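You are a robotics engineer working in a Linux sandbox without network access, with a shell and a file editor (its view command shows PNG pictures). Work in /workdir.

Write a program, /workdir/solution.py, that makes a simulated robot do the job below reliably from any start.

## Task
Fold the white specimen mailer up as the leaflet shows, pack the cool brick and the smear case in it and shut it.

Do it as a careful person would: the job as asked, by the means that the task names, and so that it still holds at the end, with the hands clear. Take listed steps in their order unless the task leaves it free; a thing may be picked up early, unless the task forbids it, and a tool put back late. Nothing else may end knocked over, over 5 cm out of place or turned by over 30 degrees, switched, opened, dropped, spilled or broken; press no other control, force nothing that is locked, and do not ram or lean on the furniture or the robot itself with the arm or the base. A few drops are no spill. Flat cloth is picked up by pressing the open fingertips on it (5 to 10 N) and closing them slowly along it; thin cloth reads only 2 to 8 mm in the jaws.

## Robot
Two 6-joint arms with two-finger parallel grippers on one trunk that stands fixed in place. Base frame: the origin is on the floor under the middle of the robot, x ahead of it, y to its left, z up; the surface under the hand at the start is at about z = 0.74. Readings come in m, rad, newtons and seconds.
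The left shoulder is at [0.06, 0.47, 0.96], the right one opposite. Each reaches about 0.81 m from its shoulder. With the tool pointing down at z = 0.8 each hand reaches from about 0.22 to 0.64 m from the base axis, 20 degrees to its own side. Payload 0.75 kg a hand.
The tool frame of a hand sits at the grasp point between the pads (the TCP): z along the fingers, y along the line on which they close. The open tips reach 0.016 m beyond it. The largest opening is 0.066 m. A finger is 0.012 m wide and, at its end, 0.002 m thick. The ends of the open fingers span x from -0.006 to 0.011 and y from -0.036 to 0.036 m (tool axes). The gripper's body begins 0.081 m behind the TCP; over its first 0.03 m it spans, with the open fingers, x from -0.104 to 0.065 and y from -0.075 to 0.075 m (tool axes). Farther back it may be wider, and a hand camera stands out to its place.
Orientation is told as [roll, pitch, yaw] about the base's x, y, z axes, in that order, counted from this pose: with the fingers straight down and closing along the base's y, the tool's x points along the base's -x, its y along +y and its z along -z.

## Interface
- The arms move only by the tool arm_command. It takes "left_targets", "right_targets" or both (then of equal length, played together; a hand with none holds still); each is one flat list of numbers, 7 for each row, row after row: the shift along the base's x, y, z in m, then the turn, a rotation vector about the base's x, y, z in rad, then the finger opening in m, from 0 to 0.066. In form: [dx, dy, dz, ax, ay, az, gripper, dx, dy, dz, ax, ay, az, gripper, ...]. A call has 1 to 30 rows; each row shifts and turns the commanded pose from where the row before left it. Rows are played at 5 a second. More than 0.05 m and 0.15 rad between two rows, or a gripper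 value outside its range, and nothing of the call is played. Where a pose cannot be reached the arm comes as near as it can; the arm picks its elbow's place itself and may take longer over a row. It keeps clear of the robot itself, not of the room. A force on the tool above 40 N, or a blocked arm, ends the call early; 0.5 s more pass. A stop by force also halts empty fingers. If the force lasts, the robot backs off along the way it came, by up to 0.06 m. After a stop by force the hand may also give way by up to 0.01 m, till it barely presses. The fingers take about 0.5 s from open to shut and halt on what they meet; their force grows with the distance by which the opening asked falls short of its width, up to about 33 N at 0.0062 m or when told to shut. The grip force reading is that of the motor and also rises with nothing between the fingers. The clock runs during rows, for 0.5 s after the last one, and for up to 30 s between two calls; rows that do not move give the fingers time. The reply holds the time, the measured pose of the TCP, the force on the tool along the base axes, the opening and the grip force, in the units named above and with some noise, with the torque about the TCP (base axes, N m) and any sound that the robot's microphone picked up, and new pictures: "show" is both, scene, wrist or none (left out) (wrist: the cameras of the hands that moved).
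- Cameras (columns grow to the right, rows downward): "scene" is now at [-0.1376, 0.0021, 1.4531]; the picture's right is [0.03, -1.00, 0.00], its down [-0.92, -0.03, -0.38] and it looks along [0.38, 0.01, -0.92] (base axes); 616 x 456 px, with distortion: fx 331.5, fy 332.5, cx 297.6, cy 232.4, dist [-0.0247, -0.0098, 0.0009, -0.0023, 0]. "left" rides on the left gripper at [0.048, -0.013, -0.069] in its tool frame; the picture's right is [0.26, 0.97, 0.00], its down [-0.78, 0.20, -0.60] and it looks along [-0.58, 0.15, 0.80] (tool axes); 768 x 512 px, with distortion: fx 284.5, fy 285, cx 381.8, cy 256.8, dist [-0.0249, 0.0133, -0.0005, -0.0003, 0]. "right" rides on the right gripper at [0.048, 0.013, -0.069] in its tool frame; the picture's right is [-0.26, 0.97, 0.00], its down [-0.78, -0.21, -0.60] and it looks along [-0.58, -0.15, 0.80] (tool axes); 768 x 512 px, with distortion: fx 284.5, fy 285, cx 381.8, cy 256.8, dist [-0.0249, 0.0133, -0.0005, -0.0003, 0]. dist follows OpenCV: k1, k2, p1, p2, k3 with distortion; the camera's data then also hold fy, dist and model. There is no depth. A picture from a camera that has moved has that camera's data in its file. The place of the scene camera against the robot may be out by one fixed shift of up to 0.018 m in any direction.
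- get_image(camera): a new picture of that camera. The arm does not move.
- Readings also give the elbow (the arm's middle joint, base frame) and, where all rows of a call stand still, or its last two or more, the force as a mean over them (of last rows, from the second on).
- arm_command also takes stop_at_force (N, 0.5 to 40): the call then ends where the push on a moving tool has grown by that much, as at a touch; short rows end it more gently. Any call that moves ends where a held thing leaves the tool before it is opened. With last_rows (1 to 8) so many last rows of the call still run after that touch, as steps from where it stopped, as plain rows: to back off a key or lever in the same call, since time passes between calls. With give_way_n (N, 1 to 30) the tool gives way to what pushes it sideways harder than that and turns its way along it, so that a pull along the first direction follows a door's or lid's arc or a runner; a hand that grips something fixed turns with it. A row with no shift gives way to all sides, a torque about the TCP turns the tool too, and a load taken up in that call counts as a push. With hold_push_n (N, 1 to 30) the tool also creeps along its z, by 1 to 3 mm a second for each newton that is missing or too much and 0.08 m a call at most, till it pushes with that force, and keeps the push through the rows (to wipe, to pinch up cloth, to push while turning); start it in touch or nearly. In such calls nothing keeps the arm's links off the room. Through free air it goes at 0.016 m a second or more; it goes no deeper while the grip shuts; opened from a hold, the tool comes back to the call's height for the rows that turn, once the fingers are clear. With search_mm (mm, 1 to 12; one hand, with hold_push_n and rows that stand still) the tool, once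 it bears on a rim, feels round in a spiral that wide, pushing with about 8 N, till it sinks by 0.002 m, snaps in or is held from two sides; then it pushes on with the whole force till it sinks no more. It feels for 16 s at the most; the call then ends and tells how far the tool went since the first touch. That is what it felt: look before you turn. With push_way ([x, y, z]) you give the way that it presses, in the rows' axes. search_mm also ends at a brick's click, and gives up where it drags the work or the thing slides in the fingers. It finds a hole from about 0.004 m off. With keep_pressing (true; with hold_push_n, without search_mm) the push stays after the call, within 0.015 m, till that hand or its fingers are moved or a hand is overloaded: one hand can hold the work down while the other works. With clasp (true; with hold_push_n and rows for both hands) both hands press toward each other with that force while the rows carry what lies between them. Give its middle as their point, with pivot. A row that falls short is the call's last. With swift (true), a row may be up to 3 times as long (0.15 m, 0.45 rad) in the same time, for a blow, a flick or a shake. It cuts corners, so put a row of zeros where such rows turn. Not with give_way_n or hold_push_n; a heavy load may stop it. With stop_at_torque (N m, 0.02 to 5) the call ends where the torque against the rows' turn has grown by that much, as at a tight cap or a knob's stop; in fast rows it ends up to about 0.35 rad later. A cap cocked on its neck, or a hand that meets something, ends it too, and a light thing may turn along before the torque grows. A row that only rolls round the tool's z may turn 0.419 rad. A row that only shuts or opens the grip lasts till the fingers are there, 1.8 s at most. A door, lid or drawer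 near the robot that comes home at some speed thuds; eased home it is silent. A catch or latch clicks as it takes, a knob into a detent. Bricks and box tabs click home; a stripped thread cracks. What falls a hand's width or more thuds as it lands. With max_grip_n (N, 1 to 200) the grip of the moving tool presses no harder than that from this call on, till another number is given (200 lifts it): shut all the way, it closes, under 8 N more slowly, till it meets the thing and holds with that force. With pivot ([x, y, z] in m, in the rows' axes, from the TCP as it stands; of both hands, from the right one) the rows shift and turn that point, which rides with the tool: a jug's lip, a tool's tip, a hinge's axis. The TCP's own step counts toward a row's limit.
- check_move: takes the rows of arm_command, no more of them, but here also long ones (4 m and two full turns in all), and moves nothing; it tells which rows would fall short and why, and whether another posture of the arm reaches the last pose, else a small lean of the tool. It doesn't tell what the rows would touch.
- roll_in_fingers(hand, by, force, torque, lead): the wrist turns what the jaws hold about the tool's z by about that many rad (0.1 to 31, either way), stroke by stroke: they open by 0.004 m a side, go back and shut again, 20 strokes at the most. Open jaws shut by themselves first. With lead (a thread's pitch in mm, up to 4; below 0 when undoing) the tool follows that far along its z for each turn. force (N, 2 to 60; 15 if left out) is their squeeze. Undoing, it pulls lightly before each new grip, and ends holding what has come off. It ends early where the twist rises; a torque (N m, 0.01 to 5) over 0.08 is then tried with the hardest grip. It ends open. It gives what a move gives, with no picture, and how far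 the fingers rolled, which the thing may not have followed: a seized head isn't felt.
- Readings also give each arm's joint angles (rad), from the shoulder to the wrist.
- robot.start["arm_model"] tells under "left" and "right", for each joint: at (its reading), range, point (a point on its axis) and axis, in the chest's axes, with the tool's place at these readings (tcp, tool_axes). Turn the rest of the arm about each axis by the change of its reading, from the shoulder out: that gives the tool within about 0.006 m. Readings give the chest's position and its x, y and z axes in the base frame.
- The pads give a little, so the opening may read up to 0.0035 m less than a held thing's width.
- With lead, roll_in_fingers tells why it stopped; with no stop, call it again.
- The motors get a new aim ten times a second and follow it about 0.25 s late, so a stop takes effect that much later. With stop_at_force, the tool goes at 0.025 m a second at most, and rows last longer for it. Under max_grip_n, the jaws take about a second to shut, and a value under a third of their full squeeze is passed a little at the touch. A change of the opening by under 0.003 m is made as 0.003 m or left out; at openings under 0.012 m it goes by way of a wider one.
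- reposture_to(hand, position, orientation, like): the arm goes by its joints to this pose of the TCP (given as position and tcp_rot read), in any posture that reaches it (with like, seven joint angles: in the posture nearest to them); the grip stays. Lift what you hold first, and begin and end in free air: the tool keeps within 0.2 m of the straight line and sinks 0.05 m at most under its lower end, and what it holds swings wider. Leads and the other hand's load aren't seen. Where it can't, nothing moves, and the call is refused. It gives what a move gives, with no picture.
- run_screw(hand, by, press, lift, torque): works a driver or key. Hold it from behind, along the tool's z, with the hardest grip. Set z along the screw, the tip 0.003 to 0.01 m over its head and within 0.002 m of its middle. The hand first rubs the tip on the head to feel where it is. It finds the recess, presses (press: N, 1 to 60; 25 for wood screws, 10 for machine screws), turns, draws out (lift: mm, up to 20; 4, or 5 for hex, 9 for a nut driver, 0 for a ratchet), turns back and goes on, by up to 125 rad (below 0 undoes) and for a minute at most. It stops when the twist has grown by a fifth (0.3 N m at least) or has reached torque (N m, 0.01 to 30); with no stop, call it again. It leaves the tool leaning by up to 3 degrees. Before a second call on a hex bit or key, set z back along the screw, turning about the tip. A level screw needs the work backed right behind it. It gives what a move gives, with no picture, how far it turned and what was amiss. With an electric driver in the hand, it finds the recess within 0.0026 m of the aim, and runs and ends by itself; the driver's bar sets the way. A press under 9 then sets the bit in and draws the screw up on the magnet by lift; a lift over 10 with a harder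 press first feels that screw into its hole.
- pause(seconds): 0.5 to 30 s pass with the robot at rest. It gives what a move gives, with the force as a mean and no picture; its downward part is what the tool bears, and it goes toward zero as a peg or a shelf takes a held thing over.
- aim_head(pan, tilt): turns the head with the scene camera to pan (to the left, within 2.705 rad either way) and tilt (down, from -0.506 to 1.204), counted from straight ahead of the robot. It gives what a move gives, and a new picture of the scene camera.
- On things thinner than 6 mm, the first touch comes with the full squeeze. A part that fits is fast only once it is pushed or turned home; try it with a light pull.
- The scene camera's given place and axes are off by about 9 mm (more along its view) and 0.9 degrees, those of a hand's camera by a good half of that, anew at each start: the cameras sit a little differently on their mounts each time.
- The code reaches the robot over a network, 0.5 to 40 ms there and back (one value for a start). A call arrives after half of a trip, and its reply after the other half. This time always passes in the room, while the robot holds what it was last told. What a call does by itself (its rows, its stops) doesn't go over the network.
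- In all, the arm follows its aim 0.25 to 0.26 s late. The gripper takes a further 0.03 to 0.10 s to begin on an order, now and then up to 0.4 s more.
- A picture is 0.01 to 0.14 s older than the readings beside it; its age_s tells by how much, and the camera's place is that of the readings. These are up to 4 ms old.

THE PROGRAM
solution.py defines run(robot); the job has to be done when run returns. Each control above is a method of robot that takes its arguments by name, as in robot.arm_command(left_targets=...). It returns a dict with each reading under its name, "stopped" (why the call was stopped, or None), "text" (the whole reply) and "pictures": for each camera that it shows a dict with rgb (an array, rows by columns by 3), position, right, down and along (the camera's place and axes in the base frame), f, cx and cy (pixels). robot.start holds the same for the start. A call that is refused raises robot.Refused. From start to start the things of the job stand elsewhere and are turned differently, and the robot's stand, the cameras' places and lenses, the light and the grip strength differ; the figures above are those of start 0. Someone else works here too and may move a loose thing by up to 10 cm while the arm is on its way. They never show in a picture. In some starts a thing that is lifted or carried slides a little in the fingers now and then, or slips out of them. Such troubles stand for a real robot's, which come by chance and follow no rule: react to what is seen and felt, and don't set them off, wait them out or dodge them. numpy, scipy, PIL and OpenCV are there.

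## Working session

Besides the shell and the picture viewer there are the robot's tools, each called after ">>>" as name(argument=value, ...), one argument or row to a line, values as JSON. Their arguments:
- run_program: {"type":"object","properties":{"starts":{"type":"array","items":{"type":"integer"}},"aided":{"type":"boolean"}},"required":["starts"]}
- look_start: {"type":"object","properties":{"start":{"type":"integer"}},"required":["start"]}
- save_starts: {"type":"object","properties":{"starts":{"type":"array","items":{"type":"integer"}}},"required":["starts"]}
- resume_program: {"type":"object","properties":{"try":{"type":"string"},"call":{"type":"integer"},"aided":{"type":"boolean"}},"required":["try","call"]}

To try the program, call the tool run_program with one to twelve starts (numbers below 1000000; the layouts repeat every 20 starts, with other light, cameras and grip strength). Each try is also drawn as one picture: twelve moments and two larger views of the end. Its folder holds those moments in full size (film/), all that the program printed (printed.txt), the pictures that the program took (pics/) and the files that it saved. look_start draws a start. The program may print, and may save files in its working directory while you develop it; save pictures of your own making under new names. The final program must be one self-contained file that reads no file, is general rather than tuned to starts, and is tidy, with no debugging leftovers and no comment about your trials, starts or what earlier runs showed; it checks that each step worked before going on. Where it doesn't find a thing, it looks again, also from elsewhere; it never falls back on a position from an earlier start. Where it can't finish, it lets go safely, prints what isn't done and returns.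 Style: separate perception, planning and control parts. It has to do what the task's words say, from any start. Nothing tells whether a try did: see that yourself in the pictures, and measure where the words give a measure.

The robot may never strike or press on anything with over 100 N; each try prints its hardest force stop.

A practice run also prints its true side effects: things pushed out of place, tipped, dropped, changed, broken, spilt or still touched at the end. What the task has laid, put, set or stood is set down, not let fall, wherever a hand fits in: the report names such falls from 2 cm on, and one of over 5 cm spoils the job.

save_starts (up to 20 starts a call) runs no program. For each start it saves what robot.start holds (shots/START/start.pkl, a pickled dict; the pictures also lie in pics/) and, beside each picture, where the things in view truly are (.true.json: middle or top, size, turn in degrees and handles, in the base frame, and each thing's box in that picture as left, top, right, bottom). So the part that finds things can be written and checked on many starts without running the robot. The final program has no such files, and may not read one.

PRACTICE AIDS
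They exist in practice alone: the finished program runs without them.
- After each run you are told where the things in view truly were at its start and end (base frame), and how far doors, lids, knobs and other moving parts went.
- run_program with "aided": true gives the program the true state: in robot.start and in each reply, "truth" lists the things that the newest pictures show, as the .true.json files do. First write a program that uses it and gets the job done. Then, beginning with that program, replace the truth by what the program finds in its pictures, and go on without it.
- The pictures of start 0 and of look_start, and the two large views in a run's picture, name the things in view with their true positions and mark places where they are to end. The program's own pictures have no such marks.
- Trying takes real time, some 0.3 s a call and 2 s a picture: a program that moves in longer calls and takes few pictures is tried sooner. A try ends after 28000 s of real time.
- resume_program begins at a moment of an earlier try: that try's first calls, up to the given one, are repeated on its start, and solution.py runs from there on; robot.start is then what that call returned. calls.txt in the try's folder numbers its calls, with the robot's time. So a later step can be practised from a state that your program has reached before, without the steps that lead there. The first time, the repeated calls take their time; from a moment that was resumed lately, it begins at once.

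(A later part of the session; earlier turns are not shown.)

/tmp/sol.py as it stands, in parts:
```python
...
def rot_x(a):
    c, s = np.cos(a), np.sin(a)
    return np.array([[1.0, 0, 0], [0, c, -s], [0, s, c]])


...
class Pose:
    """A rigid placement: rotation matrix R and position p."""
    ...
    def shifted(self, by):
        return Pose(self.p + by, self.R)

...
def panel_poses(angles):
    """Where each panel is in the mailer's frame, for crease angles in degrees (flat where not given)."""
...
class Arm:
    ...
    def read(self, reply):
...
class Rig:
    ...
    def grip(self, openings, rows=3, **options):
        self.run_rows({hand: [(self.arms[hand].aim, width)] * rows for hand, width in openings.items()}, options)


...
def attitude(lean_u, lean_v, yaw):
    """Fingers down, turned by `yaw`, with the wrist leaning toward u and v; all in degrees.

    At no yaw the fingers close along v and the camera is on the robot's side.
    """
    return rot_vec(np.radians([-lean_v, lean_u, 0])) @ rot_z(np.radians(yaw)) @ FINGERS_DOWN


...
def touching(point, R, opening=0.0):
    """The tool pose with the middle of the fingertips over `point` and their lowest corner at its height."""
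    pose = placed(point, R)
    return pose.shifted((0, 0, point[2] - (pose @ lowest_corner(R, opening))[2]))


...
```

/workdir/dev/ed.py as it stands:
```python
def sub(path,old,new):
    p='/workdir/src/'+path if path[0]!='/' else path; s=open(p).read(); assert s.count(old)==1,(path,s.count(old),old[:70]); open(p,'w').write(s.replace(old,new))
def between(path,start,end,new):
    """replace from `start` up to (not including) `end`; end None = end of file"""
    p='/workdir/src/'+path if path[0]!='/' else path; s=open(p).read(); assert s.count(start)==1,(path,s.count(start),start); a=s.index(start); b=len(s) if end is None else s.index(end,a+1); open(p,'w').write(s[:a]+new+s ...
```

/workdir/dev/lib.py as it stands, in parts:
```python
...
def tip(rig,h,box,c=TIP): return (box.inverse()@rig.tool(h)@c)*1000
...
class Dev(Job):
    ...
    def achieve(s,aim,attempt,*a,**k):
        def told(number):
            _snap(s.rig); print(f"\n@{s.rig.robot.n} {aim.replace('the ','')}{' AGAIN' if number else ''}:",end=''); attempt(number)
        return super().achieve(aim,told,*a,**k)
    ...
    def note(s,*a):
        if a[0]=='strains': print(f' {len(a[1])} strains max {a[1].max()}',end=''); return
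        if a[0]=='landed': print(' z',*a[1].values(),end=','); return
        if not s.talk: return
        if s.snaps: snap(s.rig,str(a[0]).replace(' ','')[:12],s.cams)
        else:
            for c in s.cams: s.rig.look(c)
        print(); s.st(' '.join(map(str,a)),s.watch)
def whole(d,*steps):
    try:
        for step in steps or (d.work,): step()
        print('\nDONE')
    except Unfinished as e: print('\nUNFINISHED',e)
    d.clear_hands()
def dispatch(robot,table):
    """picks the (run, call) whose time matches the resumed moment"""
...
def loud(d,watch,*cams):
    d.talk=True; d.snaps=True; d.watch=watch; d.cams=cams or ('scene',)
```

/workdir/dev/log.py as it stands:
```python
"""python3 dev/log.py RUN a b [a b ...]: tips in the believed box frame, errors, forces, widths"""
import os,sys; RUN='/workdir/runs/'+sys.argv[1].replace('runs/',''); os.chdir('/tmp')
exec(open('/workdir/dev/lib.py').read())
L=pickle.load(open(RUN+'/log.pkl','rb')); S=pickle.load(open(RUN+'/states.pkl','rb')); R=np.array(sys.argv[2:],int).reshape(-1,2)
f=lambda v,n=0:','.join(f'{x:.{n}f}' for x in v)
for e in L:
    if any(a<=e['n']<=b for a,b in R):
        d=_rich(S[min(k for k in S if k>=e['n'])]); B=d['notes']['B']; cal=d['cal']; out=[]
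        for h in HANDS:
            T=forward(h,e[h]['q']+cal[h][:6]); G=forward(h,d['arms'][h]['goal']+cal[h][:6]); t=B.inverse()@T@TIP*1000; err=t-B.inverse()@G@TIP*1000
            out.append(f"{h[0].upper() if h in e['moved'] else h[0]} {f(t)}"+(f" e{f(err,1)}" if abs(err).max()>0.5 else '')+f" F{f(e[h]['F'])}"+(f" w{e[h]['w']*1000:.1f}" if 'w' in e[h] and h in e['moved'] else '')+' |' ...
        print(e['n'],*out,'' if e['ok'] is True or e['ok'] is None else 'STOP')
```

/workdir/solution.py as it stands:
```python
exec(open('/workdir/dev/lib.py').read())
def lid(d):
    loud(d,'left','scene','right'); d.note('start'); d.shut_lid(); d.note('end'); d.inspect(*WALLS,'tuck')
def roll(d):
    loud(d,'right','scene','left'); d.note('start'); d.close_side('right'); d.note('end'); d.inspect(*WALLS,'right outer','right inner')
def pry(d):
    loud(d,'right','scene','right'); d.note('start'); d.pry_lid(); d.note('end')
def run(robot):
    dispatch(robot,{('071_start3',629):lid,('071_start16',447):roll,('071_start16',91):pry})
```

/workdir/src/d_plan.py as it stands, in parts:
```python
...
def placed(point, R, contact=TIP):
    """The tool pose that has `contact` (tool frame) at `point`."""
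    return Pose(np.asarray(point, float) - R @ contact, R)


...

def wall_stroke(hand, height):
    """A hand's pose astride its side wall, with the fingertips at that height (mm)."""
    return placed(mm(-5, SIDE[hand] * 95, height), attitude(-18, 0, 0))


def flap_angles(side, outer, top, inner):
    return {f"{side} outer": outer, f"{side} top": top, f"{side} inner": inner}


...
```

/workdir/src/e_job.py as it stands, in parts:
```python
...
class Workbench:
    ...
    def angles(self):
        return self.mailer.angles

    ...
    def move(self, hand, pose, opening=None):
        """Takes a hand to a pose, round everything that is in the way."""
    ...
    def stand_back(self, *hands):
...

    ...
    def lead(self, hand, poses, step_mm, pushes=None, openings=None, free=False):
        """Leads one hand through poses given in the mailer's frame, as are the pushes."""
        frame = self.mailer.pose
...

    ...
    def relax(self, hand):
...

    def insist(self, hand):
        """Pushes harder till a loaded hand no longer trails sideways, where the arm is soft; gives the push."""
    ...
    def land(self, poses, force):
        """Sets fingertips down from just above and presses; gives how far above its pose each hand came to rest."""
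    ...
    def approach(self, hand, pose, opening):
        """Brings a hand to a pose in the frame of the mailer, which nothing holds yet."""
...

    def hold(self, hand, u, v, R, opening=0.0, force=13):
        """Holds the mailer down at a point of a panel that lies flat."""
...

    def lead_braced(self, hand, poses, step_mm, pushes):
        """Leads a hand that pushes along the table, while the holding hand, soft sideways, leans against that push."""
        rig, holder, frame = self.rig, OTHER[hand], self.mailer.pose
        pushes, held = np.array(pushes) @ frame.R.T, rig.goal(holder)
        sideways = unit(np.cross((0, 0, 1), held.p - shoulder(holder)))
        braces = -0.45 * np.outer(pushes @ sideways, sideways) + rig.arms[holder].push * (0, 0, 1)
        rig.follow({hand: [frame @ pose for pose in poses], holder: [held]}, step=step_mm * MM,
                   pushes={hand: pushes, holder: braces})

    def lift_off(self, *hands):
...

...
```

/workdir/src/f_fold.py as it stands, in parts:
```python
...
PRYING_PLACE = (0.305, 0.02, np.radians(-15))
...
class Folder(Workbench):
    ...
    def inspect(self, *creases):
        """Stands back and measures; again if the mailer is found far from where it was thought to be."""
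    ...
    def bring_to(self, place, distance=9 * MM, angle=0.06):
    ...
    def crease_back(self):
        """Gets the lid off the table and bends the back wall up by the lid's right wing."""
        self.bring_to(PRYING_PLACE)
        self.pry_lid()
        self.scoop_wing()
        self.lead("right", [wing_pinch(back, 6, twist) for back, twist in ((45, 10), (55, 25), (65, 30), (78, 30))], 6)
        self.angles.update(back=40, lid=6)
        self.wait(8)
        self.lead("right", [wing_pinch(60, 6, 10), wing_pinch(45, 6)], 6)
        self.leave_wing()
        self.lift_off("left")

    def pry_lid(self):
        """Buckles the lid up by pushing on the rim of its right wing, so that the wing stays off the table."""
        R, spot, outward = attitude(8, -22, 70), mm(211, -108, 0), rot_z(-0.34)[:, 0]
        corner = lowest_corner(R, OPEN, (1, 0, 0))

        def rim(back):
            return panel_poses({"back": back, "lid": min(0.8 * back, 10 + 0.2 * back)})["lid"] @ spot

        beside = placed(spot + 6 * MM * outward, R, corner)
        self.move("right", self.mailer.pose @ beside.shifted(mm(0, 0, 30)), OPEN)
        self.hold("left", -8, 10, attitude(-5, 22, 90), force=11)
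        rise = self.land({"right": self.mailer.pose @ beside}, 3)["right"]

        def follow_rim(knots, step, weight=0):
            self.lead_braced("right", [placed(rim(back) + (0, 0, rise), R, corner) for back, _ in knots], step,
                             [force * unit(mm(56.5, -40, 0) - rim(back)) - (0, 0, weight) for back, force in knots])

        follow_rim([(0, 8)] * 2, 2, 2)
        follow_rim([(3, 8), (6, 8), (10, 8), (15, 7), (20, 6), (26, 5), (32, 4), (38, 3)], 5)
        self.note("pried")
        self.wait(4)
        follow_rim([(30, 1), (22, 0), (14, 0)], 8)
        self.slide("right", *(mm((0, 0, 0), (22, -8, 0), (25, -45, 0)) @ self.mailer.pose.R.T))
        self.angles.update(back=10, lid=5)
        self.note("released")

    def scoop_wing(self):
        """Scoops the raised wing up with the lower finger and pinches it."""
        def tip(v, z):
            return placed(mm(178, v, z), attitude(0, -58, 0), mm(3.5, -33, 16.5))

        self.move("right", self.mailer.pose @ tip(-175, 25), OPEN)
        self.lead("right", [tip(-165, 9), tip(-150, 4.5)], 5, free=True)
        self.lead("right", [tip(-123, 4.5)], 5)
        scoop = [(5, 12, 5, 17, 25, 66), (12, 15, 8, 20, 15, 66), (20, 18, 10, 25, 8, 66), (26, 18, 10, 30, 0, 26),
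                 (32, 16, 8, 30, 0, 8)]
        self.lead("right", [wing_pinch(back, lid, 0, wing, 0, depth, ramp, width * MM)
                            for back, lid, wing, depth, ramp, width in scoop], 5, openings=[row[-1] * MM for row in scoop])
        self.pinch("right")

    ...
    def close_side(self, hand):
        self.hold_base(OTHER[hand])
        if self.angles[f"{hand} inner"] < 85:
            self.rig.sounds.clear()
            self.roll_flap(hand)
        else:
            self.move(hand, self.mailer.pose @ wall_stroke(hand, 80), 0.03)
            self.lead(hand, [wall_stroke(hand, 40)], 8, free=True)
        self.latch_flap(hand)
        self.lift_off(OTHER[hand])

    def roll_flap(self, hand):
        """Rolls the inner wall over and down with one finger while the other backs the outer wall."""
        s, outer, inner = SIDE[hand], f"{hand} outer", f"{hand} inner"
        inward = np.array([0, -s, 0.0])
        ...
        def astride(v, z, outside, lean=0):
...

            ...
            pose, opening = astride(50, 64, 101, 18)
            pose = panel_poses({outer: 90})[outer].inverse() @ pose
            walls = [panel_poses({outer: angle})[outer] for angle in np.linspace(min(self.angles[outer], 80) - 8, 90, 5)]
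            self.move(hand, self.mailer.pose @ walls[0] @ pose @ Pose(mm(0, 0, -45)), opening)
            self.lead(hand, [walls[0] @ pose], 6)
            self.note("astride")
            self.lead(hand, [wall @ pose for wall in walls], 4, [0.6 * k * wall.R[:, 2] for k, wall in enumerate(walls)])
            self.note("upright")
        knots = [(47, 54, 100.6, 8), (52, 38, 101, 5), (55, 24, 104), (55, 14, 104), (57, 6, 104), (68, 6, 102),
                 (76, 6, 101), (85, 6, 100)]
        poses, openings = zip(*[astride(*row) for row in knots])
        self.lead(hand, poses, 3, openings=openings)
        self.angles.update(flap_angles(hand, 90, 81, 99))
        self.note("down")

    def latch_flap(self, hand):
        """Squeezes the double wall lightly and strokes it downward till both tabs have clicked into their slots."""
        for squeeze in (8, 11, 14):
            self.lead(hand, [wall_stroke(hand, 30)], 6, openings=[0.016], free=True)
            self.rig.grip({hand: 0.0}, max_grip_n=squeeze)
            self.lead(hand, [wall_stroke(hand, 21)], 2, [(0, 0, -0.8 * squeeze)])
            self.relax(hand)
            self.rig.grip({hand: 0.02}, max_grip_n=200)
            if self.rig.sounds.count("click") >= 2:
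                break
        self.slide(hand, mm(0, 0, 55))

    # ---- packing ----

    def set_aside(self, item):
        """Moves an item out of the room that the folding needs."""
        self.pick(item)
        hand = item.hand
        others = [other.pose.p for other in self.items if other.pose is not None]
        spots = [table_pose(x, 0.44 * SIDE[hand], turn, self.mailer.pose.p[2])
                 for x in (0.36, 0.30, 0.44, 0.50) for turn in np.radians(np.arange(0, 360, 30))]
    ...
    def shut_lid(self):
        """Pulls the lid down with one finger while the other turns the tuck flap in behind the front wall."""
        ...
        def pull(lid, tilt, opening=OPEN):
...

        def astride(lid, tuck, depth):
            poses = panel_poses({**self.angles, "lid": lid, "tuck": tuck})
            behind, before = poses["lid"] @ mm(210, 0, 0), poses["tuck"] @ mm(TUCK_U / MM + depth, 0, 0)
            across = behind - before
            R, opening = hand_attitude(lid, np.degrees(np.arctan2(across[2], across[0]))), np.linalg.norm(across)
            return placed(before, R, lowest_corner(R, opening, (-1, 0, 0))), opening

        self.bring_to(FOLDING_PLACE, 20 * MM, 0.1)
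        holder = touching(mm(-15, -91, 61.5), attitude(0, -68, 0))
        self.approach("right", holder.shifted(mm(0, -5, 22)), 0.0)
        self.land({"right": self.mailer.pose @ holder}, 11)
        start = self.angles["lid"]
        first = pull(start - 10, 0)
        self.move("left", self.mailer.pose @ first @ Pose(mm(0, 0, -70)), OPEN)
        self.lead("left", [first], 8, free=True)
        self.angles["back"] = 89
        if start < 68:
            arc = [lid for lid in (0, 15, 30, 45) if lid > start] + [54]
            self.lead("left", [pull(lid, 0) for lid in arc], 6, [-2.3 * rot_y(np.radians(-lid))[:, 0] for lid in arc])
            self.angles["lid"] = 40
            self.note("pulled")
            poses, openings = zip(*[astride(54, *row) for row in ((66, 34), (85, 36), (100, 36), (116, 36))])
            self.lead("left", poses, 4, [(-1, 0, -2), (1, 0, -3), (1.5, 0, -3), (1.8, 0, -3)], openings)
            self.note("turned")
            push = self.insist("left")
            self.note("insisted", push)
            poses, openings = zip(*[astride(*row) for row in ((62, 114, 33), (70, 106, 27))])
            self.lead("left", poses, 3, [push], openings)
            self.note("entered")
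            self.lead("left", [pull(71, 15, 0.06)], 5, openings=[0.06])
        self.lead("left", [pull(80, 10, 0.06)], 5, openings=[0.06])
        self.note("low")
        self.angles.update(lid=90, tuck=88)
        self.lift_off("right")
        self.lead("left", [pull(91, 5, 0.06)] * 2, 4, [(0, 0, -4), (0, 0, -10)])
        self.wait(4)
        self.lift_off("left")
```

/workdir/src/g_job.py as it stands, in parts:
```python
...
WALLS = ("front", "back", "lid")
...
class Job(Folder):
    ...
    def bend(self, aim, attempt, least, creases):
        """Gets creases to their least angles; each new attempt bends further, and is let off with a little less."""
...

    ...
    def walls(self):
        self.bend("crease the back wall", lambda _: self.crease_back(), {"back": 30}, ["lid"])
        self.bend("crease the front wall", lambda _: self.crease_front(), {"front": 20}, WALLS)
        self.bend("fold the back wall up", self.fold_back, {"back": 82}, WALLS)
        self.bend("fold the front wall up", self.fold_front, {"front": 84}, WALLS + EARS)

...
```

```bash
cd /workdir && ls snaps; ls runs/050_start* 2>/dev/null | head -20; for f in $(ls -d runs/0[3-6]*); do if [ -f $f/solution.py ]; then echo $f; fi; done | head -3; grep -a -l "RT=" runs/*/printed.txt | head -40
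```

```text
s071
src_070
calls.txt
film.png
log.pkl
printed.txt
solution.py
states.pkl
runs/030_start12
runs/031_start12
runs/032_start12
runs/011_start12/printed.txt
runs/048_start12/printed.txt
runs/050_start12/printed.txt
runs/051_start12/printed.txt
runs/052_start12/printed.txt
runs/057_start12/printed.txt
runs/058_start12/printed.txt
runs/059_start12/printed.txt
runs/060_start12/printed.txt
runs/061_start12/printed.txt
runs/062_start12/printed.txt
runs/063_start12/printed.txt
runs/064_start12/printed.txt
runs/065_start12/printed.txt
runs/066_start12/printed.txt
runs/067_start12/printed.txt
runs/068_start12/printed.txt
runs/069_start12/printed.txt
runs/070_start1/printed.txt
runs/073_start16/printed.txt
runs/074_start3/printed.txt
```

View /tmp/a1.png

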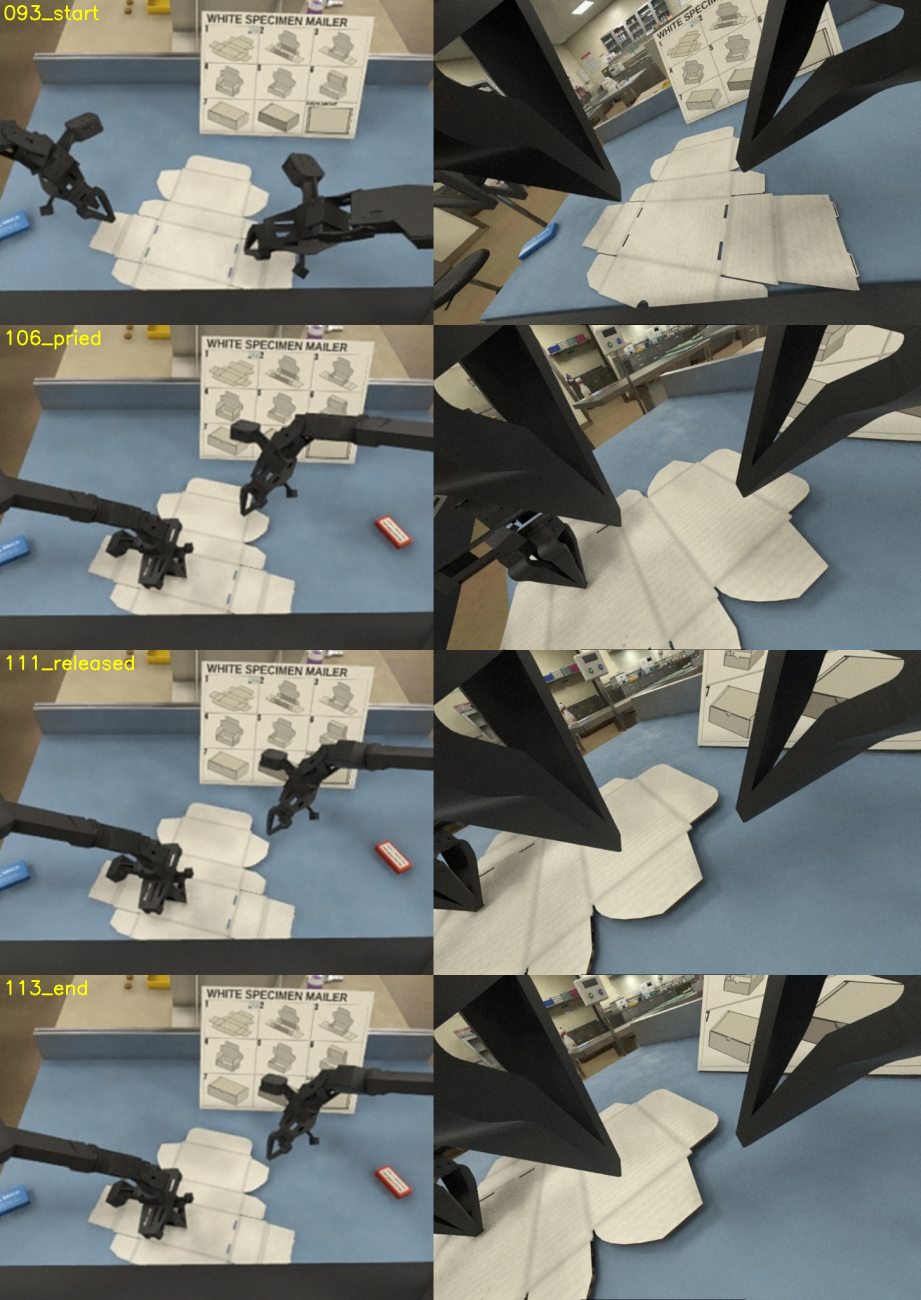

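```bash
cd /workdir && for r in 048 050 051 052 057 058; do echo == $r; grep -a "RT=\|RI=" runs/${r}_start12/printed.txt | cut -c1-130 | head -14; done; grep -n "astride\|for .* in" runs/050_start12/solution.py | cut -c1-220 | head
```

```text
== 048
box [399.7   6.4] 2.3 RO=0 RT=0 RI=-0
== 050
#198 pried [  -1.5 -214.8   31.1] F[ 2. -4. -3.] w40.6 back=71.7 front=76.6 LBE=95.2 LFE=94.3 lid=1.1 RBE=93.4 RFE=91.2 RI=6.5 RO=
== 051
#198 (6, 16) [  -1.5 -213.    30.4] F[ 1. -6. -3.] w41.0 RI=12.3 RO=2.3 RT=12.5 RW=-3.8 n12 [398, 7, 741] -88.0 
#199 (3, 32) [  -1.5 -205.6   40.3] F[ 2. -5. -2.] w40.6 RI=16.2 RO=0.4 RT=23.5 n12 [398, 7, 741] -88.0 
#200 (1, 40) [  -1.5 -202.4   43.3] F[ 0. -6. -0.] w40.6 RI=17.0 RT=27.5 n12 [398, 7, 741] -88.0 
#201 (0, 48) [  -1.7 -196.9   49.2] F[ 2. -5.  0.] w40.6 RT=34.2 n12 [398, 7, 741] -88.0 
#202 (0, 56) [  -1.8 -189.5   54.7] F[ 1. -5.  2.] w40.6 RI=18.6 RT=42.1 n12 [398, 7, 741] -88.0 
#203 (0, 64) [ -13.3 -169.6   60. ] F[-2. -0. -1.] w39.8 RI=3.6 RT=18.5 n12 [398, 7, 741] -88.0 
== 052
#208 start [  -7.4 -186.2   17.1] F[-2. -2.  2.] w39.8 back=71.7 front=76.6 LBE=95.2 LFE=94.3 lid=1.1 RBE=93.4 RFE=91.2 RI=3.6 RT=
#210 up [ -2.1 -43.1 109.4] F[-3. -4.  3.] w39.8 RI=15.7 RO=83.1 RT=47.1 RW=-3.8 n12 [398, 7, 741] -88.0 
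#213 back [  -5.6 -163.6   90.1] F[ 0. -0.  2.] w39.8 RI=6.2 RO=45.7 RT=24.6 n12 [398, 7, 741] -88.0 
box [399.5   7. ] 2.2 RO=46 RT=25 RI=6
#220 over [ -3.6 -75.5  65.9] F[-3. -4.  3.] w55.8 RBE=105.1 RFE=102.0 RI=21.0 RO=92.9 RT=58.3 n12 [398, 7, 741] -88.0 
#223 (90, 45, 3) [  2.7 -79.1  34.7] F[0. 2. 2.] w41.0 front=75.5 RFE=98.3 RI=97.6 RT=32.8 n12 [398, 7, 741] -88.0  stopped in row
#226 (90, 88, 0) [  5.7 -84.9  35.1] F[2. 5. 3.] w31.2 RFE=89.6 RI=110.3 RO=89.3 RT=30.1 n12 [399, 7, 741] -86.0 
#231 open [  5.4 -90.3  71.5] F[ 0.  1. -3.] w28.5 LO=0.8 RI=69.6 RO=63.1 RT=31.1 n12 [400, 27, 741] -88.0  stopped in row 4 (righ
== 057
#221 pried  [  -5.2 -175.2   56.8] F[ 1. -5.  1.] w40.6 back=87.6 front=87.0 LBE=90.9 LFE=90.0 RBE=90.4 RFE=89.8 RI=30.4 RT=24.7 R
box [401.9  10. ] 3.1 RT=8
#229 up  [ -3.2 -44.4 109.2] F[-3. -4.  2.] w40.2 lid=-22.9 RI=27.7 RO=90.4 n12 [400, 10, 741] -87.0 
box [401.8  10. ] 3.1 RO=48 RT=24 RI=14 front=87 back=88
#238 over  [ -7.1 -77.7  66.6] F[-2. -5.  2.] w55.8 RI=30.4 RT=53.0 n12 [400, 10, 741] -87.0 
#240 (80, 20, 8)  [ -5.  -73.5  54.6] F[-4. -6.  3.] w53.0 RT=68.6 n12 [400, 10, 741] -87.0 
#242 (90, 30, 5)  [ -3.6 -75.1  41.2] F[-3. -4.  3.] w49.9 RI=29.6 RT=86.1 n12 [400, 10, 741] -87.0 
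#244 (90, 45, 3)  [ -2.7 -80.1  33.5] F[-2. -4.  4.] w40.2 RI=31.9 RT=99.0 n12 [400, 10, 741] -87.0 
#246 (90, 60, 0) stopped in row 3 (right hand): [ -1.  -84.4  26.2] F[1. 2. 3.] w31.6 RI=48.2 n12 [400, 10, 741] -87.0  stopped in
#248 (90, 88, 0)  [ -1.5 -90.7  28.2] F[4. 5. 0.] w19.1 RBE=89.4 RI=70.2 RO=88.9 RT=92.2 n12 [400, 10, 742] -87.0 
#250 shut  [ -1.6 -90.9  28.2] F[ 5.  5. -0.] w19.1 RI=71.4 RT=91.5 n12 [400, 10, 742] -87.0 1
#253 open  [ -1.9 -90.4  96.9] F[-0.  0. -3.] w30.0 back=86.4 RI=35.7 RO=51.9 RT=54.5 n12 [399, 10, 741] -87.0 
box [400.3  10. ] 3.0 RO=52 RT=24 RI=36 front=87 back=86
== 058
#244 (57, 6, 104)  [ -7.3 -77.2   8.3] F[0. 2. 3.] w47.6 back=87.6 front=87.0 LBE=90.9 LFE=90.0 RBE=89.9 RFE=89.6 RI=38.8 RO=90.0 
#246 (68, 6, 102) stopped in row 2 (right hand): [ -6.1 -83.7   5.4] F[-1.  1. -2.] w32.8 RI=57.6 RO=88.8 RT=98.0 n12 [401, 11, 74
#248 (76, 6, 101) stopped in row 2 (right hand): [ -3.6 -87.8  12. ] F[-0.  0.  1.] w26.5 LO=0.9 RI=77.3 RT=85.1 n12 [402, 10, 743
#250 (84, 6, 100) stopped in row 3 (right hand): [ -4.8 -88.6  11.5] F[-0.  1. -0.] w16.0 RI=109.0 RO=89.8 RT=69.6 n12 [401, 17, 7
#252 shut  [ -5.5 -88.8  11.3] F[-1. -2.  0.] w8.2 RT=70.8 n12 [402, 17, 742] -86.0 
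#255 open  [ -0.6 -82.2 112.3] F[-0. -0. -3.] w30.0 RT=69.6 n12 [402, 17, 741] -86.0 
14:    for arc in (((2,2),(5,6),(9,11)),((14,17),(20,22),(26,25))):
15:        rig.follow({hand:[E(*k) for k in arc]},step=0.003,pushes={hand:[push(*k) for k in arc]}); d.st('pried',hand,C)
25:    rig.follow({hand:[P(a,t,i,0,42,0,40,out) for a,t,i in ((20,5,5),(40,7,7),(55,7,7),(70,7,7),(85,7,7),(90,12,12),(90,20,17))]},step=0.007); d.st('up',hand)
28:    rig.follow({hand:[P(a,t,i,0,42,0,40,out) for a,t,i in ((85,7,7),(60,5,5),(35,0,0))]},step=0.012,free=True); d.st('back',hand)
32:    path=[P(a,t,i,-8,lv,180,w,-out) for a,t,i,lv,w in K]
40:    for seg in (((80,20,8),(90,30,5),(90,45,3)),((90,60,0),(90,75,0),(90,88,0))):
41:        Q=[S(*k) for k in seg]
42:        rig.follow({hand:[q[0] for q in Q]},{hand:[q[1] for q in Q]},step=0.003); d.st(seg[-1],hand); snap(rig,'in',('scene',hand))
```

```bash
cd /workdir && cat > /tmp/e.py <<'EOF'
exec(open('/workdir/dev/ed.py').read())
sub('f_fold.py','''        knots = [(47, 54, 100.6, 8), (52, 38, 101, 5), (55, 24, 104), (55, 14, 104), (57, 6, 104), (68, 6, 102),
                 (76, 6, 101), (85, 6, 100)]
''','''        knots = [(47, 54, 100.6, 8), (52, 38, 101, 5), (55, 26, 104), (61, 15, 104), (68, 7, 102), (76, 5, 101), (85, 6, 100)]
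''')
sub('f_fold.py','''        for squeeze in (8, 11, 14):''','''        for squeeze, push in ((8, 7), (11, 11), (15, 15)):''')
sub('f_fold.py','''[(0, 0, -0.8 * squeeze)])
''','''[(0, 0, -push)])
            self.note("stroked")
''')
sub('f_fold.py','''        self.latch_flap(hand)
        self.lift_off(OTHER[hand])
''','''        self.latch_flap(hand)
        self.lift_off(OTHER[hand])
        if self.rig.sounds.count("click") >= 2:
            self.bear_on_wall(hand)
            self.lift_off(hand)
''')
sub('f_fold.py','''        holder = touching(mm(-15, -91, 61.5), attitude(0, -68, 0))
        self.approach("right", holder.shifted(mm(0, -5, 22)), 0.0)
        self.land({"right": self.mailer.pose @ holder}, 11)
''','''        self.bear_on_wall("right")
''')
sub('e_job.py','''    def lead_braced(''','''    def bear_on_wall(self, hand):
        """Presses on the top of a finished side wall with the side of a finger."""
        s = SIDE[hand]
        pose = touching(mm(-15, 92 * s, 61.5), attitude(0, 68 * s, 0))
        self.approach(hand, pose.shifted(mm(0, 5 * s, 22)), 0.0)
        self.land({hand: self.mailer.pose @ pose}, 11)

    def lead_braced(''')
between('f_fold.py','''            poses, openings = zip(*[astride(*row) for row in ((62, 114, 33), (70, 106, 27))])''','''        self.note("low")''','''            poses, openings = zip(*[astride(*row) for row in ((62, 114, 33), (70, 104, 27), (76, 94, 20))])
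            self.lead("left", poses, 3, [push * (0.7, 0.7, 1), (0, 0, -3), (-1, 0, -3)], openings)
            self.note("entered")
        self.lead("left", [pull(78, 20, 0.06), pull(82, 10, 0.06)], 5, [(-0.5, 0, -3)], [0.06])
''')
# pry and scoop as separately checked attempts
sub('f_fold.py','''        self.bring_to(PRYING_PLACE)
        self.pry_lid()
        self.scoop_wing()
''','''        self.bring_to(PRYING_PLACE)
        if (panel_poses(self.angles)["right wing"] @ mm(170, -136, 0))[2] < 9 * MM:
            return self.pry_lid()
        self.scoop_wing()
''')
sub('f_fold.py','''"""Gets the lid off the table and bends the back wall up by the lid's right wing."""''','''"""Gets the lid off the table; once it is, bends the back wall up by the lid's right wing."""''')
sub('f_fold.py','follow_rim([(0, 8)] * 2, 2, 2)','follow_rim([(0, 8)] * 2, 2, 3.5)')
sub('f_fold.py','''        self.note("released")
''','''        self.lift_off("left")
''')
sub('f_fold.py','''        self.move("right", self.mailer.pose @ tip(-175, 25), OPEN)
''','''        self.move("right", self.mailer.pose @ tip(-175, 25), OPEN)
        self.hold_middle()
''')
sub('f_fold.py','''        self.hold("left", -8, 10, attitude(-5, 22, 90), force=11)
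''','''        self.hold_middle()
''')
sub('f_fold.py','''    def pry_lid(self):''','''    def hold_middle(self):
        self.hold("left", -8, 10, attitude(-5, 22, 90), force=11)

    def pry_lid(self):''')
sub('g_job.py','''        self.bend("crease the back wall", lambda _: self.crease_back(), {"back": 30}, ["lid"])
''','''        self.achieve("crease the back wall", lambda _: self.crease_back(), lambda _: self.angles["back"] > 28,
                     ("back", "lid"), tries=10)
''')
EOF
python3 /tmp/e.py; cat > solution.py <<'EOF'
exec(open('/workdir/dev/lib.py').read())
def lid(d):
    loud(d,'left','scene'); d.shut_lid(); d.note('end'); d.inspect(*WALLS,'tuck')
def roll(d):
    loud(d,'right','scene'); d.close_side('right'); d.note('end'); d.inspect(*WALLS,'right outer','right inner')
def pry(d):
    loud(d,'right','scene'); d.snaps=False; whole(d,d.walls)
def run(robot):
    dispatch(robot,{('071_start3',629):lid,('071_start16',447):roll,('071_start16',91):pry})
EOF
python3 dev/dry.py 2>&1 | grep -E "hand|platform|leaflet|table|margin|pitch|reach |dry|Error|line|UNF|DONE" | head
```

```text
  ! hold:193 land:171 left platform 5
  ! hold:193 land:173 left platform 4
  ! crease_front:158 lift_off:213 left platform 4
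  ! close_side:326 roll_flap:366 right hand 4 body/RI=-11
  ! close_side:326 roll_flap:366 left hand 4 body/LI=-11
DONE
dry ok 334 calls 8.2 s
```

>>> resume_program(
  try="071_start16",
  call=447,
  aided=true,
)

```text
start 16: the program ran to its end; ended at 1183 s after 37 calls; force stops 0; side effects: none; picture: runs/075_start16/film.png
truly, at the start (base frame, m): white specimen mailer middle [0.357, -0.165, 0.741], turned -99.0 degrees; cool brick middle [0.434, 0.214, 0.748], turned -1.0 degrees; white specimen mailer inside top [0.361, -0.166, 0.743], turned -99.0 degrees; smear case middle [0.419, -0.454, 0.748], turned 26.0 degrees; white specimen mailer left inner wall middle [0.386, 0.024, 0.741], turned to 0.0 degrees (shut 90.0, open 0.0); white specimen mailer left wall top middle [0.381, -0.007, 0.741], turned to 0.0 degrees (shut 90.0, open 0.0); white specimen mailer left outer wall middle [0.376, -0.039, 0.741], turned to -0.0 degrees (shut 90.0, open 0.0); white specimen mailer left front ear middle [0.292, -0.034, 0.741], turned to -0.0 degrees (shut 90.0, open 0.0); white specimen mailer right inner wall middle [0.329, -0.355, 0.741], turned to 0.0 degrees (shut 90.0, open 0.0); white specimen mailer right wall top middle [0.333, -0.324, 0.741], turned to 0.0 degrees (shut 90.0, open 0.0); white specimen mailer right back ear middle [0.422, -0.297, 0.741], turned to 0.0 degrees (shut 90.0, open 0.0); white specimen mailer left back ear middle [0.458, -0.06, 0.741], turned to 0.0 degrees (shut 90.0, open 0.0); white specimen mailer right outer wall middle [0.338, -0.292, 0.741], turned to -0.0 degrees (shut 90.0, open 0.0); white specimen mailer right lid wing middle [0.509, -0.298, 0.741], turned to 0.0 degrees (shut 90.0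, open 0.0); white specimen mailer right front ear middle [0.256, -0.271, 0.741], turned to -0.0 degrees (shut 90.0, open 0.0); white specimen mailer front wall middle [0.273, -0.153, 0.741], turned to 0.0 degrees (shut 90.0, open 0.0)
truly, at the end (base frame, m): white specimen mailer middle [0.405, 0.005, 0.741], turned -93.0 degrees; cool brick middle [0.367, 0.439, 0.748], turned -61.0 degrees; white specimen mailer inside top [0.409, 0.005, 0.743], turned -93.0 degrees; smear case middle [0.419, -0.454, 0.748], turned 26.0 degrees; white specimen mailer right inner wall middle [0.4, -0.102, 0.803], turned to 69.1 degrees (shut 90.0, open 0.0); white specimen mailer right wall top middle [0.399, -0.129, 0.791], turned to 40.2 degrees (shut 90.0, open 0.0); white specimen mailer left front ear middle [0.373, 0.102, 0.773], turned to 90.3 degrees (shut 90.0, open 0.0); white specimen mailer right front ear middle [0.364, -0.088, 0.773], turned to 88.5 degrees (shut 90.0, open 0.0); white specimen mailer left lid wing middle [0.499, 0.109, 0.846], turned to -0.1 degrees (shut 90.0, open 0.0); white specimen mailer right lid wing middle [0.488, -0.107, 0.846], turned to 1.3 degrees (shut 90.0, open 0.0); white specimen mailer right outer wall middle [0.4, -0.111, 0.764], turned to 51.8 degrees (shut 90.0, open 0.0); white specimen mailer left back ear middle [0.441, 0.098, 0.769], turned to 92.1 degrees (shut 90.0, open 0.0); white specimen mailer right back ear middle [0.432, -0.091, 0.769], turned to 89.5 degrees (shut 90.0, open 0.0); white specimen mailer left wall top middle [0.413, 0.165, 0.742], turned to -0.3 degrees (shut 90.0, open 0.0); white specimen mailer left outer wall middle [0.411, 0.133, 0.742], turned to 0.4 degrees (shut 90.0, open 0.0); white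 specimen mailer left inner wall middle [0.414, 0.197, 0.742], turned to 0.3 degrees (shut 90.0, open 0.0)
truly, parts that move: white specimen mailer left inner wall turns from 90 (shut) to 0 (open) degrees: 0 at the start, 0 to 0.3 on the way, 0.3 at the end; white specimen mailer left wall top turns from 90 (shut) to 0 (open) degrees: 0 at the start, -0.3 to 0 on the way, -0.3 at the end; white specimen mailer left outer wall turns from 90 (shut) to 0 (open) degrees: -0 at the start, -0 to 0.7 on the way, 0.4 at the end; white specimen mailer left front ear turns from 90 (shut) to 0 (open) degrees: -0 at the start, -0 to 90.4 on the way, 90.3 at the end; white specimen mailer right inner wall turns from 90 (shut) to 0 (open) degrees: 0 at the start, 0 to 117 on the way, 69.1 at the end; white specimen mailer right wall top turns from 90 (shut) to 0 (open) degrees: 0 at the start, 0 to 69.8 on the way, 40.2 at the end; white specimen mailer right back ear turns from 90 (shut) to 0 (open) degrees: 0 at the start, 0 to 90 on the way, 89.5 at the end; white specimen mailer left back ear turns from 90 (shut) to 0 (open) degrees: 0 at the start, 0 to 92.2 on the way, 92.1 at the end
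resumed ('071_start16', 447)
 z -0.3,
#454 astride [  -5.6 -125.8   55.4] F[-3. -2.  2.] w53.7 back=90.0 front=83.0 LBE=92.2 LFE=90.4 RBE=89.5 RFE=89.0 RI=65.3 RO=51.7 RT=40.2 RW=1.4 n12 [405, 4, 741] -93.0 

#456 upright [ -6.7 -74.   57.8] F[-4. -7.  1.] w54.1 RFE=90.0 RO=90.4 n12 [405, 4, 741] -93.0 

#458 down [ -3.4 -92.    7.3] F[ 2.  3. -4.] w13.3 RI=112.0 RT=63.5 n12 [405, 5, 741] -93.0 

#462 stroked [ -6.7 -94.1  20.1] F[0. 2. 9.] w9.2 RI=113.9 RT=66.0 n12 [405, 5, 741] -93.0 

#468 stroked [ -6.2 -93.8  30.9] F[-8. -6. 29.] w8.2 RI=116.4 RT=63.3 n12 [406, 6, 741] -93.0 

#474 stroked [ -6.  -93.8  29.8] F[-5. -1. 30.] w8.2 RI=110.8 RT=69.2 n12 [406, 6, 741] -93.0 

#479 end [ -3.9 -95.1  85.3] F[ 0. -2. -3.] w20.7 RFE=88.5 RI=69.1 RO=51.9 RT=40.2 n12 [406, 5, 741] -93.0 
 #484 401 7 -2° front=81 back=90 lid=-33 RO=49 RI=61 c0.83;
```

>>> resume_program(
  try="071_start3",
  call=629,
  aided=true,
)

```text
start 3: the program ran to its end; ended at 1571 s after 28 calls; force stops 0; side effects: none; picture: runs/076_start3/film.png
truly, at the start (base frame, m): white specimen mailer middle [0.325, -0.107, 0.741], turned -93.0 degrees; cool brick middle [0.267, 0.186, 0.748], turned -101.0 degrees; white specimen mailer inside top [0.329, -0.107, 0.743], turned -93.0 degrees; smear case middle [0.313, -0.568, 0.748], turned 140.0 degrees; white specimen mailer right inner wall middle [0.313, -0.299, 0.741], turned to 0.0 degrees (shut 90.0, open 0.0); white specimen mailer right wall top middle [0.315, -0.267, 0.741], turned to 0.0 degrees (shut 90.0, open 0.0); white specimen mailer left outer wall middle [0.333, 0.02, 0.741], turned to -0.0 degrees (shut 90.0, open 0.0); white specimen mailer left front ear middle [0.248, 0.017, 0.741], turned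 to -0.0 degrees (shut 90.0, open 0.0); white specimen mailer left wall top middle [0.335, 0.052, 0.741], turned to 0.0 degrees (shut 90.0, open 0.0); white specimen mailer right outer wall middle [0.317, -0.235, 0.741], turned to -0.0 degrees (shut 90.0, open 0.0); white specimen mailer left inner wall middle [0.337, 0.084, 0.741], turned to 0.0 degrees (shut 90.0, open 0.0); white specimen mailer right back ear middle [0.402, -0.232, 0.741], turned to 0.0 degrees (shut 90.0, open 0.0); white specimen mailer left back ear middle [0.416, 0.007, 0.741], turned to 0.0 degrees (shut 90.0, open 0.0); white specimen mailer front wall middle [0.24, -0.102, 0.741], turned to 0.0 degrees (shut 90.0, open 0.0); white specimen mailer right front ear middle [0.234, -0.222, 0.741], turned to -0.0 degrees (shut 90.0, open 0.0); white specimen mailer right lid wing middle [0.489, -0.226, 0.741], turned to 0.0 degrees (shut 90.0, open 0.0)
truly, at the end (base frame, m): white specimen mailer middle [0.408, -0.003, 0.741], turned -90.0 degrees; white specimen mailer left wall top middle [0.408, 0.092, 0.8], turned to 80.8 degrees (shut 90.0, open 0.0); white specimen mailer right wall top middle [0.409, -0.098, 0.8], turned to 88.8 degrees (shut 90.0, open 0.0); white specimen mailer left front ear middle [0.376, 0.092, 0.77], turned to 89.5 degrees (shut 90.0, open 0.0); white specimen mailer right front ear middle [0.377, -0.098, 0.77], turned to 89.5 degrees (shut 90.0, open 0.0); white specimen mailer left lid wing middle [0.408, 0.083, 0.776], turned to 93.0 degrees (shut 90.0, open 0.0); white specimen mailer left outer wall middle [0.408, 0.095, 0.771], turned to 89.6 degrees (shut 90.0, open 0.0); white specimen mailer right lid wing middle [0.409, -0.089, 0.776], turned to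 92.6 degrees (shut 90.0, open 0.0); white specimen mailer left inner wall middle [0.408, 0.088, 0.772], turned to 98.4 degrees (shut 90.0, open 0.0); white specimen mailer right outer wall middle [0.409, -0.102, 0.771], turned to 89.5 degrees (shut 90.0, open 0.0); white specimen mailer right inner wall middle [0.409, -0.094, 0.771], turned to 90.5 degrees (shut 90.0, open 0.0); white specimen mailer lid middle [0.409, -0.003, 0.797], turned to 91.1 degrees (shut 90.0, open 0.0); white specimen mailer front wall middle [0.351, -0.004, 0.77], turned to 89.1 degrees (shut 90.0, open 0.0); white specimen mailer tuck flap middle [0.354, -0.003, 0.769], turned to 88.4 degrees (shut 90.0, open 0.0); white specimen mailer back wall middle [0.464, -0.003, 0.771], turned to 91.3 degrees (shut 90.0, open 0.0); leaflet middle [0.718, -0.201, 0.873], turned -96.0 degrees
truly, parts that move: white specimen mailer right inner wall turns from 90 (shut) to 0 (open) degrees: 0 at the start, 0 to 99.8 on the way, 90.5 at the end; white specimen mailer right wall top turns from 90 (shut) to 0 (open) degrees: 0 at the start, 0 to 88.8 on the way, 88.8 at the end; white specimen mailer left outer wall turns from 90 (shut) to 0 (open) degrees: -0 at the start, -0 to 89.6 on the way, 89.6 at the end; white specimen mailer left front ear turns from 90 (shut) to 0 (open) degrees: -0 at the start, -0 to 89.5 on the way, 89.5 at the end; white specimen mailer left wall top turns from 90 (shut) to 0 (open) degrees: 0 at the start, 0 to 80.8 on the way, 80.8 at the end; white specimen mailer right outer wall turns from 90 (shut) to 0 (open) degrees: -0 at the start, -0 to 89.6 on the way, 89.5 at the end; white specimen mailer left inner wall turns from 90 (shut) to 0 (open) degrees: 0 at the start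, 0 to 98.4 on the way, 98.4 at the end; white specimen mailer right back ear turns from 90 (shut) to 0 (open) degrees: 0 at the start, 0 to 0 on the way, 0 at the end
resumed ('071_start3', 629)
 z -0.6,
#638 pulled [-59.8  -6.7 117.3] F[-2.  4.  0.] w66.0 back=91.3 front=89.6 LFE=89.5 LT=80.8 LW=93.0 lid=54.8 RFE=89.5 RI=90.6 RO=89.5 RT=88.7 RW=92.6 tuck=65.2 n12 [408, -3, 741] -89.0 

#640 turned [-37.8 -10.5  98.4] F[-2. -2.  3.] w35.0 lid=57.5 tuck=106.4 n12 [408, -3, 741] -89.0 

#643 insisted [ 4.46  1.65 -3.  ] [-30.   -2.8  97.6] F[-3. -2.  2.] w35.0 back=90.5 lid=56.1 tuck=117.4 n12 [409, -3, 741] -89.0 

#645 entered [-51.9 -10.1  72.3] F[ 1.  1. -1.] w27.0 back=91.3 lid=77.6 tuck=99.6 n12 [409, -3, 741] -89.0 

#647 low [-77.   -6.2  67.2] F[-2.  5.  2.] w59.8 lid=83.0 tuck=96.0 n12 [408, -3, 741] -89.0 

#652 end [-86.3 -12.8  78.2] F[ 0.  0. -3.] w59.5 lid=91.1 tuck=88.4 n12 [408, -3, 741] -90.0 
 #657 408 4 1° front=89 back=92 lid=91 tuck=86;
```

```bash
cd /workdir && cat > /tmp/e.py <<'EOF'
exec(open('/workdir/dev/ed.py').read())
between('f_fold.py','    def latch_flap(self, hand):','    # ---- packing ----','''    def latch_flap(self, hand):
        """Grips the double wall and rocks the hand inward, which shears the inner wall down till its tabs click."""
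        for height in (34, 30, 38):
            self.lead(hand, [wall_stroke(hand, height)], 6, openings=[0.016], free=True)
            self.rig.grip({hand: 0.0}, max_grip_n=18)
            if self.rig.arms[OTHER[hand]].holding:
                self.lift_off(OTHER[hand])
                self.stand_back(OTHER[hand])
            self.note("gripped")
            self.lead(hand, [wall_stroke(hand, height, rock) for rock in (0, 7, 14)], 2, [(0, 0, -10)])
            self.note("rocked")
            self.relax(hand)
            self.rig.grip({hand: self.rig.arms[hand].width + 5 * MM}, max_grip_n=200)
            if self.rig.sounds.count("click") >= 2:
                break
        self.lead(hand, [wall_stroke(hand, 50), wall_stroke(hand, 85)], 10, openings=[0.03], free=True)

''')
sub('f_fold.py','''        self.lift_off(OTHER[hand])
        if self.rig.sounds.count("click") >= 2:
            self.bear_on_wall(hand)
            self.lift_off(hand)
''','')
between('d_plan.py','def wall_stroke(','def flap_angles','''def wall_stroke(hand, height, rock=0):
    """A hand's pose astride its side wall, with the fingertips at that height (mm), rocked inward by so many degrees."""
    s = SIDE[hand]
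    middle = mm(-5, 95 * s, (60 + height) / 2)
    return Pose(middle, rot_x(np.radians(s * rock))) @ placed(mm(0, 0, (height - 60) / 2), attitude(-18, 0, 0))


''')
sub('f_fold.py','''        self.note("low")
''','''        push = self.insist("left") * (1, 1, 0)
        self.note("low", push)
''')
sub('f_fold.py','''[(0, 0, -4), (0, 0, -10)])''','''[push - (0, 0, 4), push - (0, 0, 10)])''')
EOF
python3 /tmp/e.py; python3 dev/dry.py 2>&1 | grep -E "hand|platform|leaflet|table|margin|pitch|reach |dry|Error|line|UNF|DONE" | head; python3 dev/log.py 076_start3 636 651
```

```text
  ! hold:193 land:171 left platform 5
  ! hold:193 land:173 left platform 4
  ! crease_front:158 lift_off:213 left platform 4
  ! close_side:326 roll_flap:362 right hand 4 body/RI=-11
  ! close_side:326 roll_flap:362 left hand 4 body/LI=-11
DONE
dry ok 326 calls 7.7 s
636 L -43,-8,134 e9.5,-8.0,14.1 F-3,4,-0 w66.0 | r -16,-91,62 e-1.5,1.0,-1.1 F1,2,19 | 
637 L -60,-7,117 e-7.0,-6.7,-2.5 F-2,4,0 w66.0 | r -16,-91,62 e-1.5,1.0,-1.1 F-0,1,18 | 
639 L -38,-10,98 e-9.1,-5.0,-6.1 F-2,-2,3 w35.0 | r -16,-91,62 e-1.5,0.9,-1.1 F2,3,18 | 
641 L -34,-7,97 e-5.7,-1.5,-7.2 F-2,-3,2 w35.0 | r -16,-91,62 e-1.5,0.9,-1.1 F2,3,17 | 
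642 L -30,-3,98 e-1.3,2.6,-6.9 F-3,-2,2 w35.0 | r -16,-91,62 e-1.5,0.9,-1.1 F2,3,18 | 
644 L -52,-10,72 e-7.3,-4.7,-5.0 F1,1,-1 w27.0 | r -16,-91,62 e-1.5,0.9,-1.1 F1,2,18 | 
646 L -77,-6,67 e-8.2,-6.2,-4.2 F-2,5,2 w59.8 | r -16,-91,62 e-1.5,0.9,-1.1 F1,2,19 | 
648 l -77,-6,67 e-8.4,-6.0,-4.2 F-2,4,2 | R -16,-91,87 F3,2,-4 w0.0 | 
649 L -78,-5,55 e-7.7,-5.1,-3.7 F-1,-2,16 w59.8 | r -16,-91,87 F3,2,-5 | 
651 L -86,-13,78 F0,0,-3 w59.5 | r -16,-91,87 F3,2,-3 | 
```

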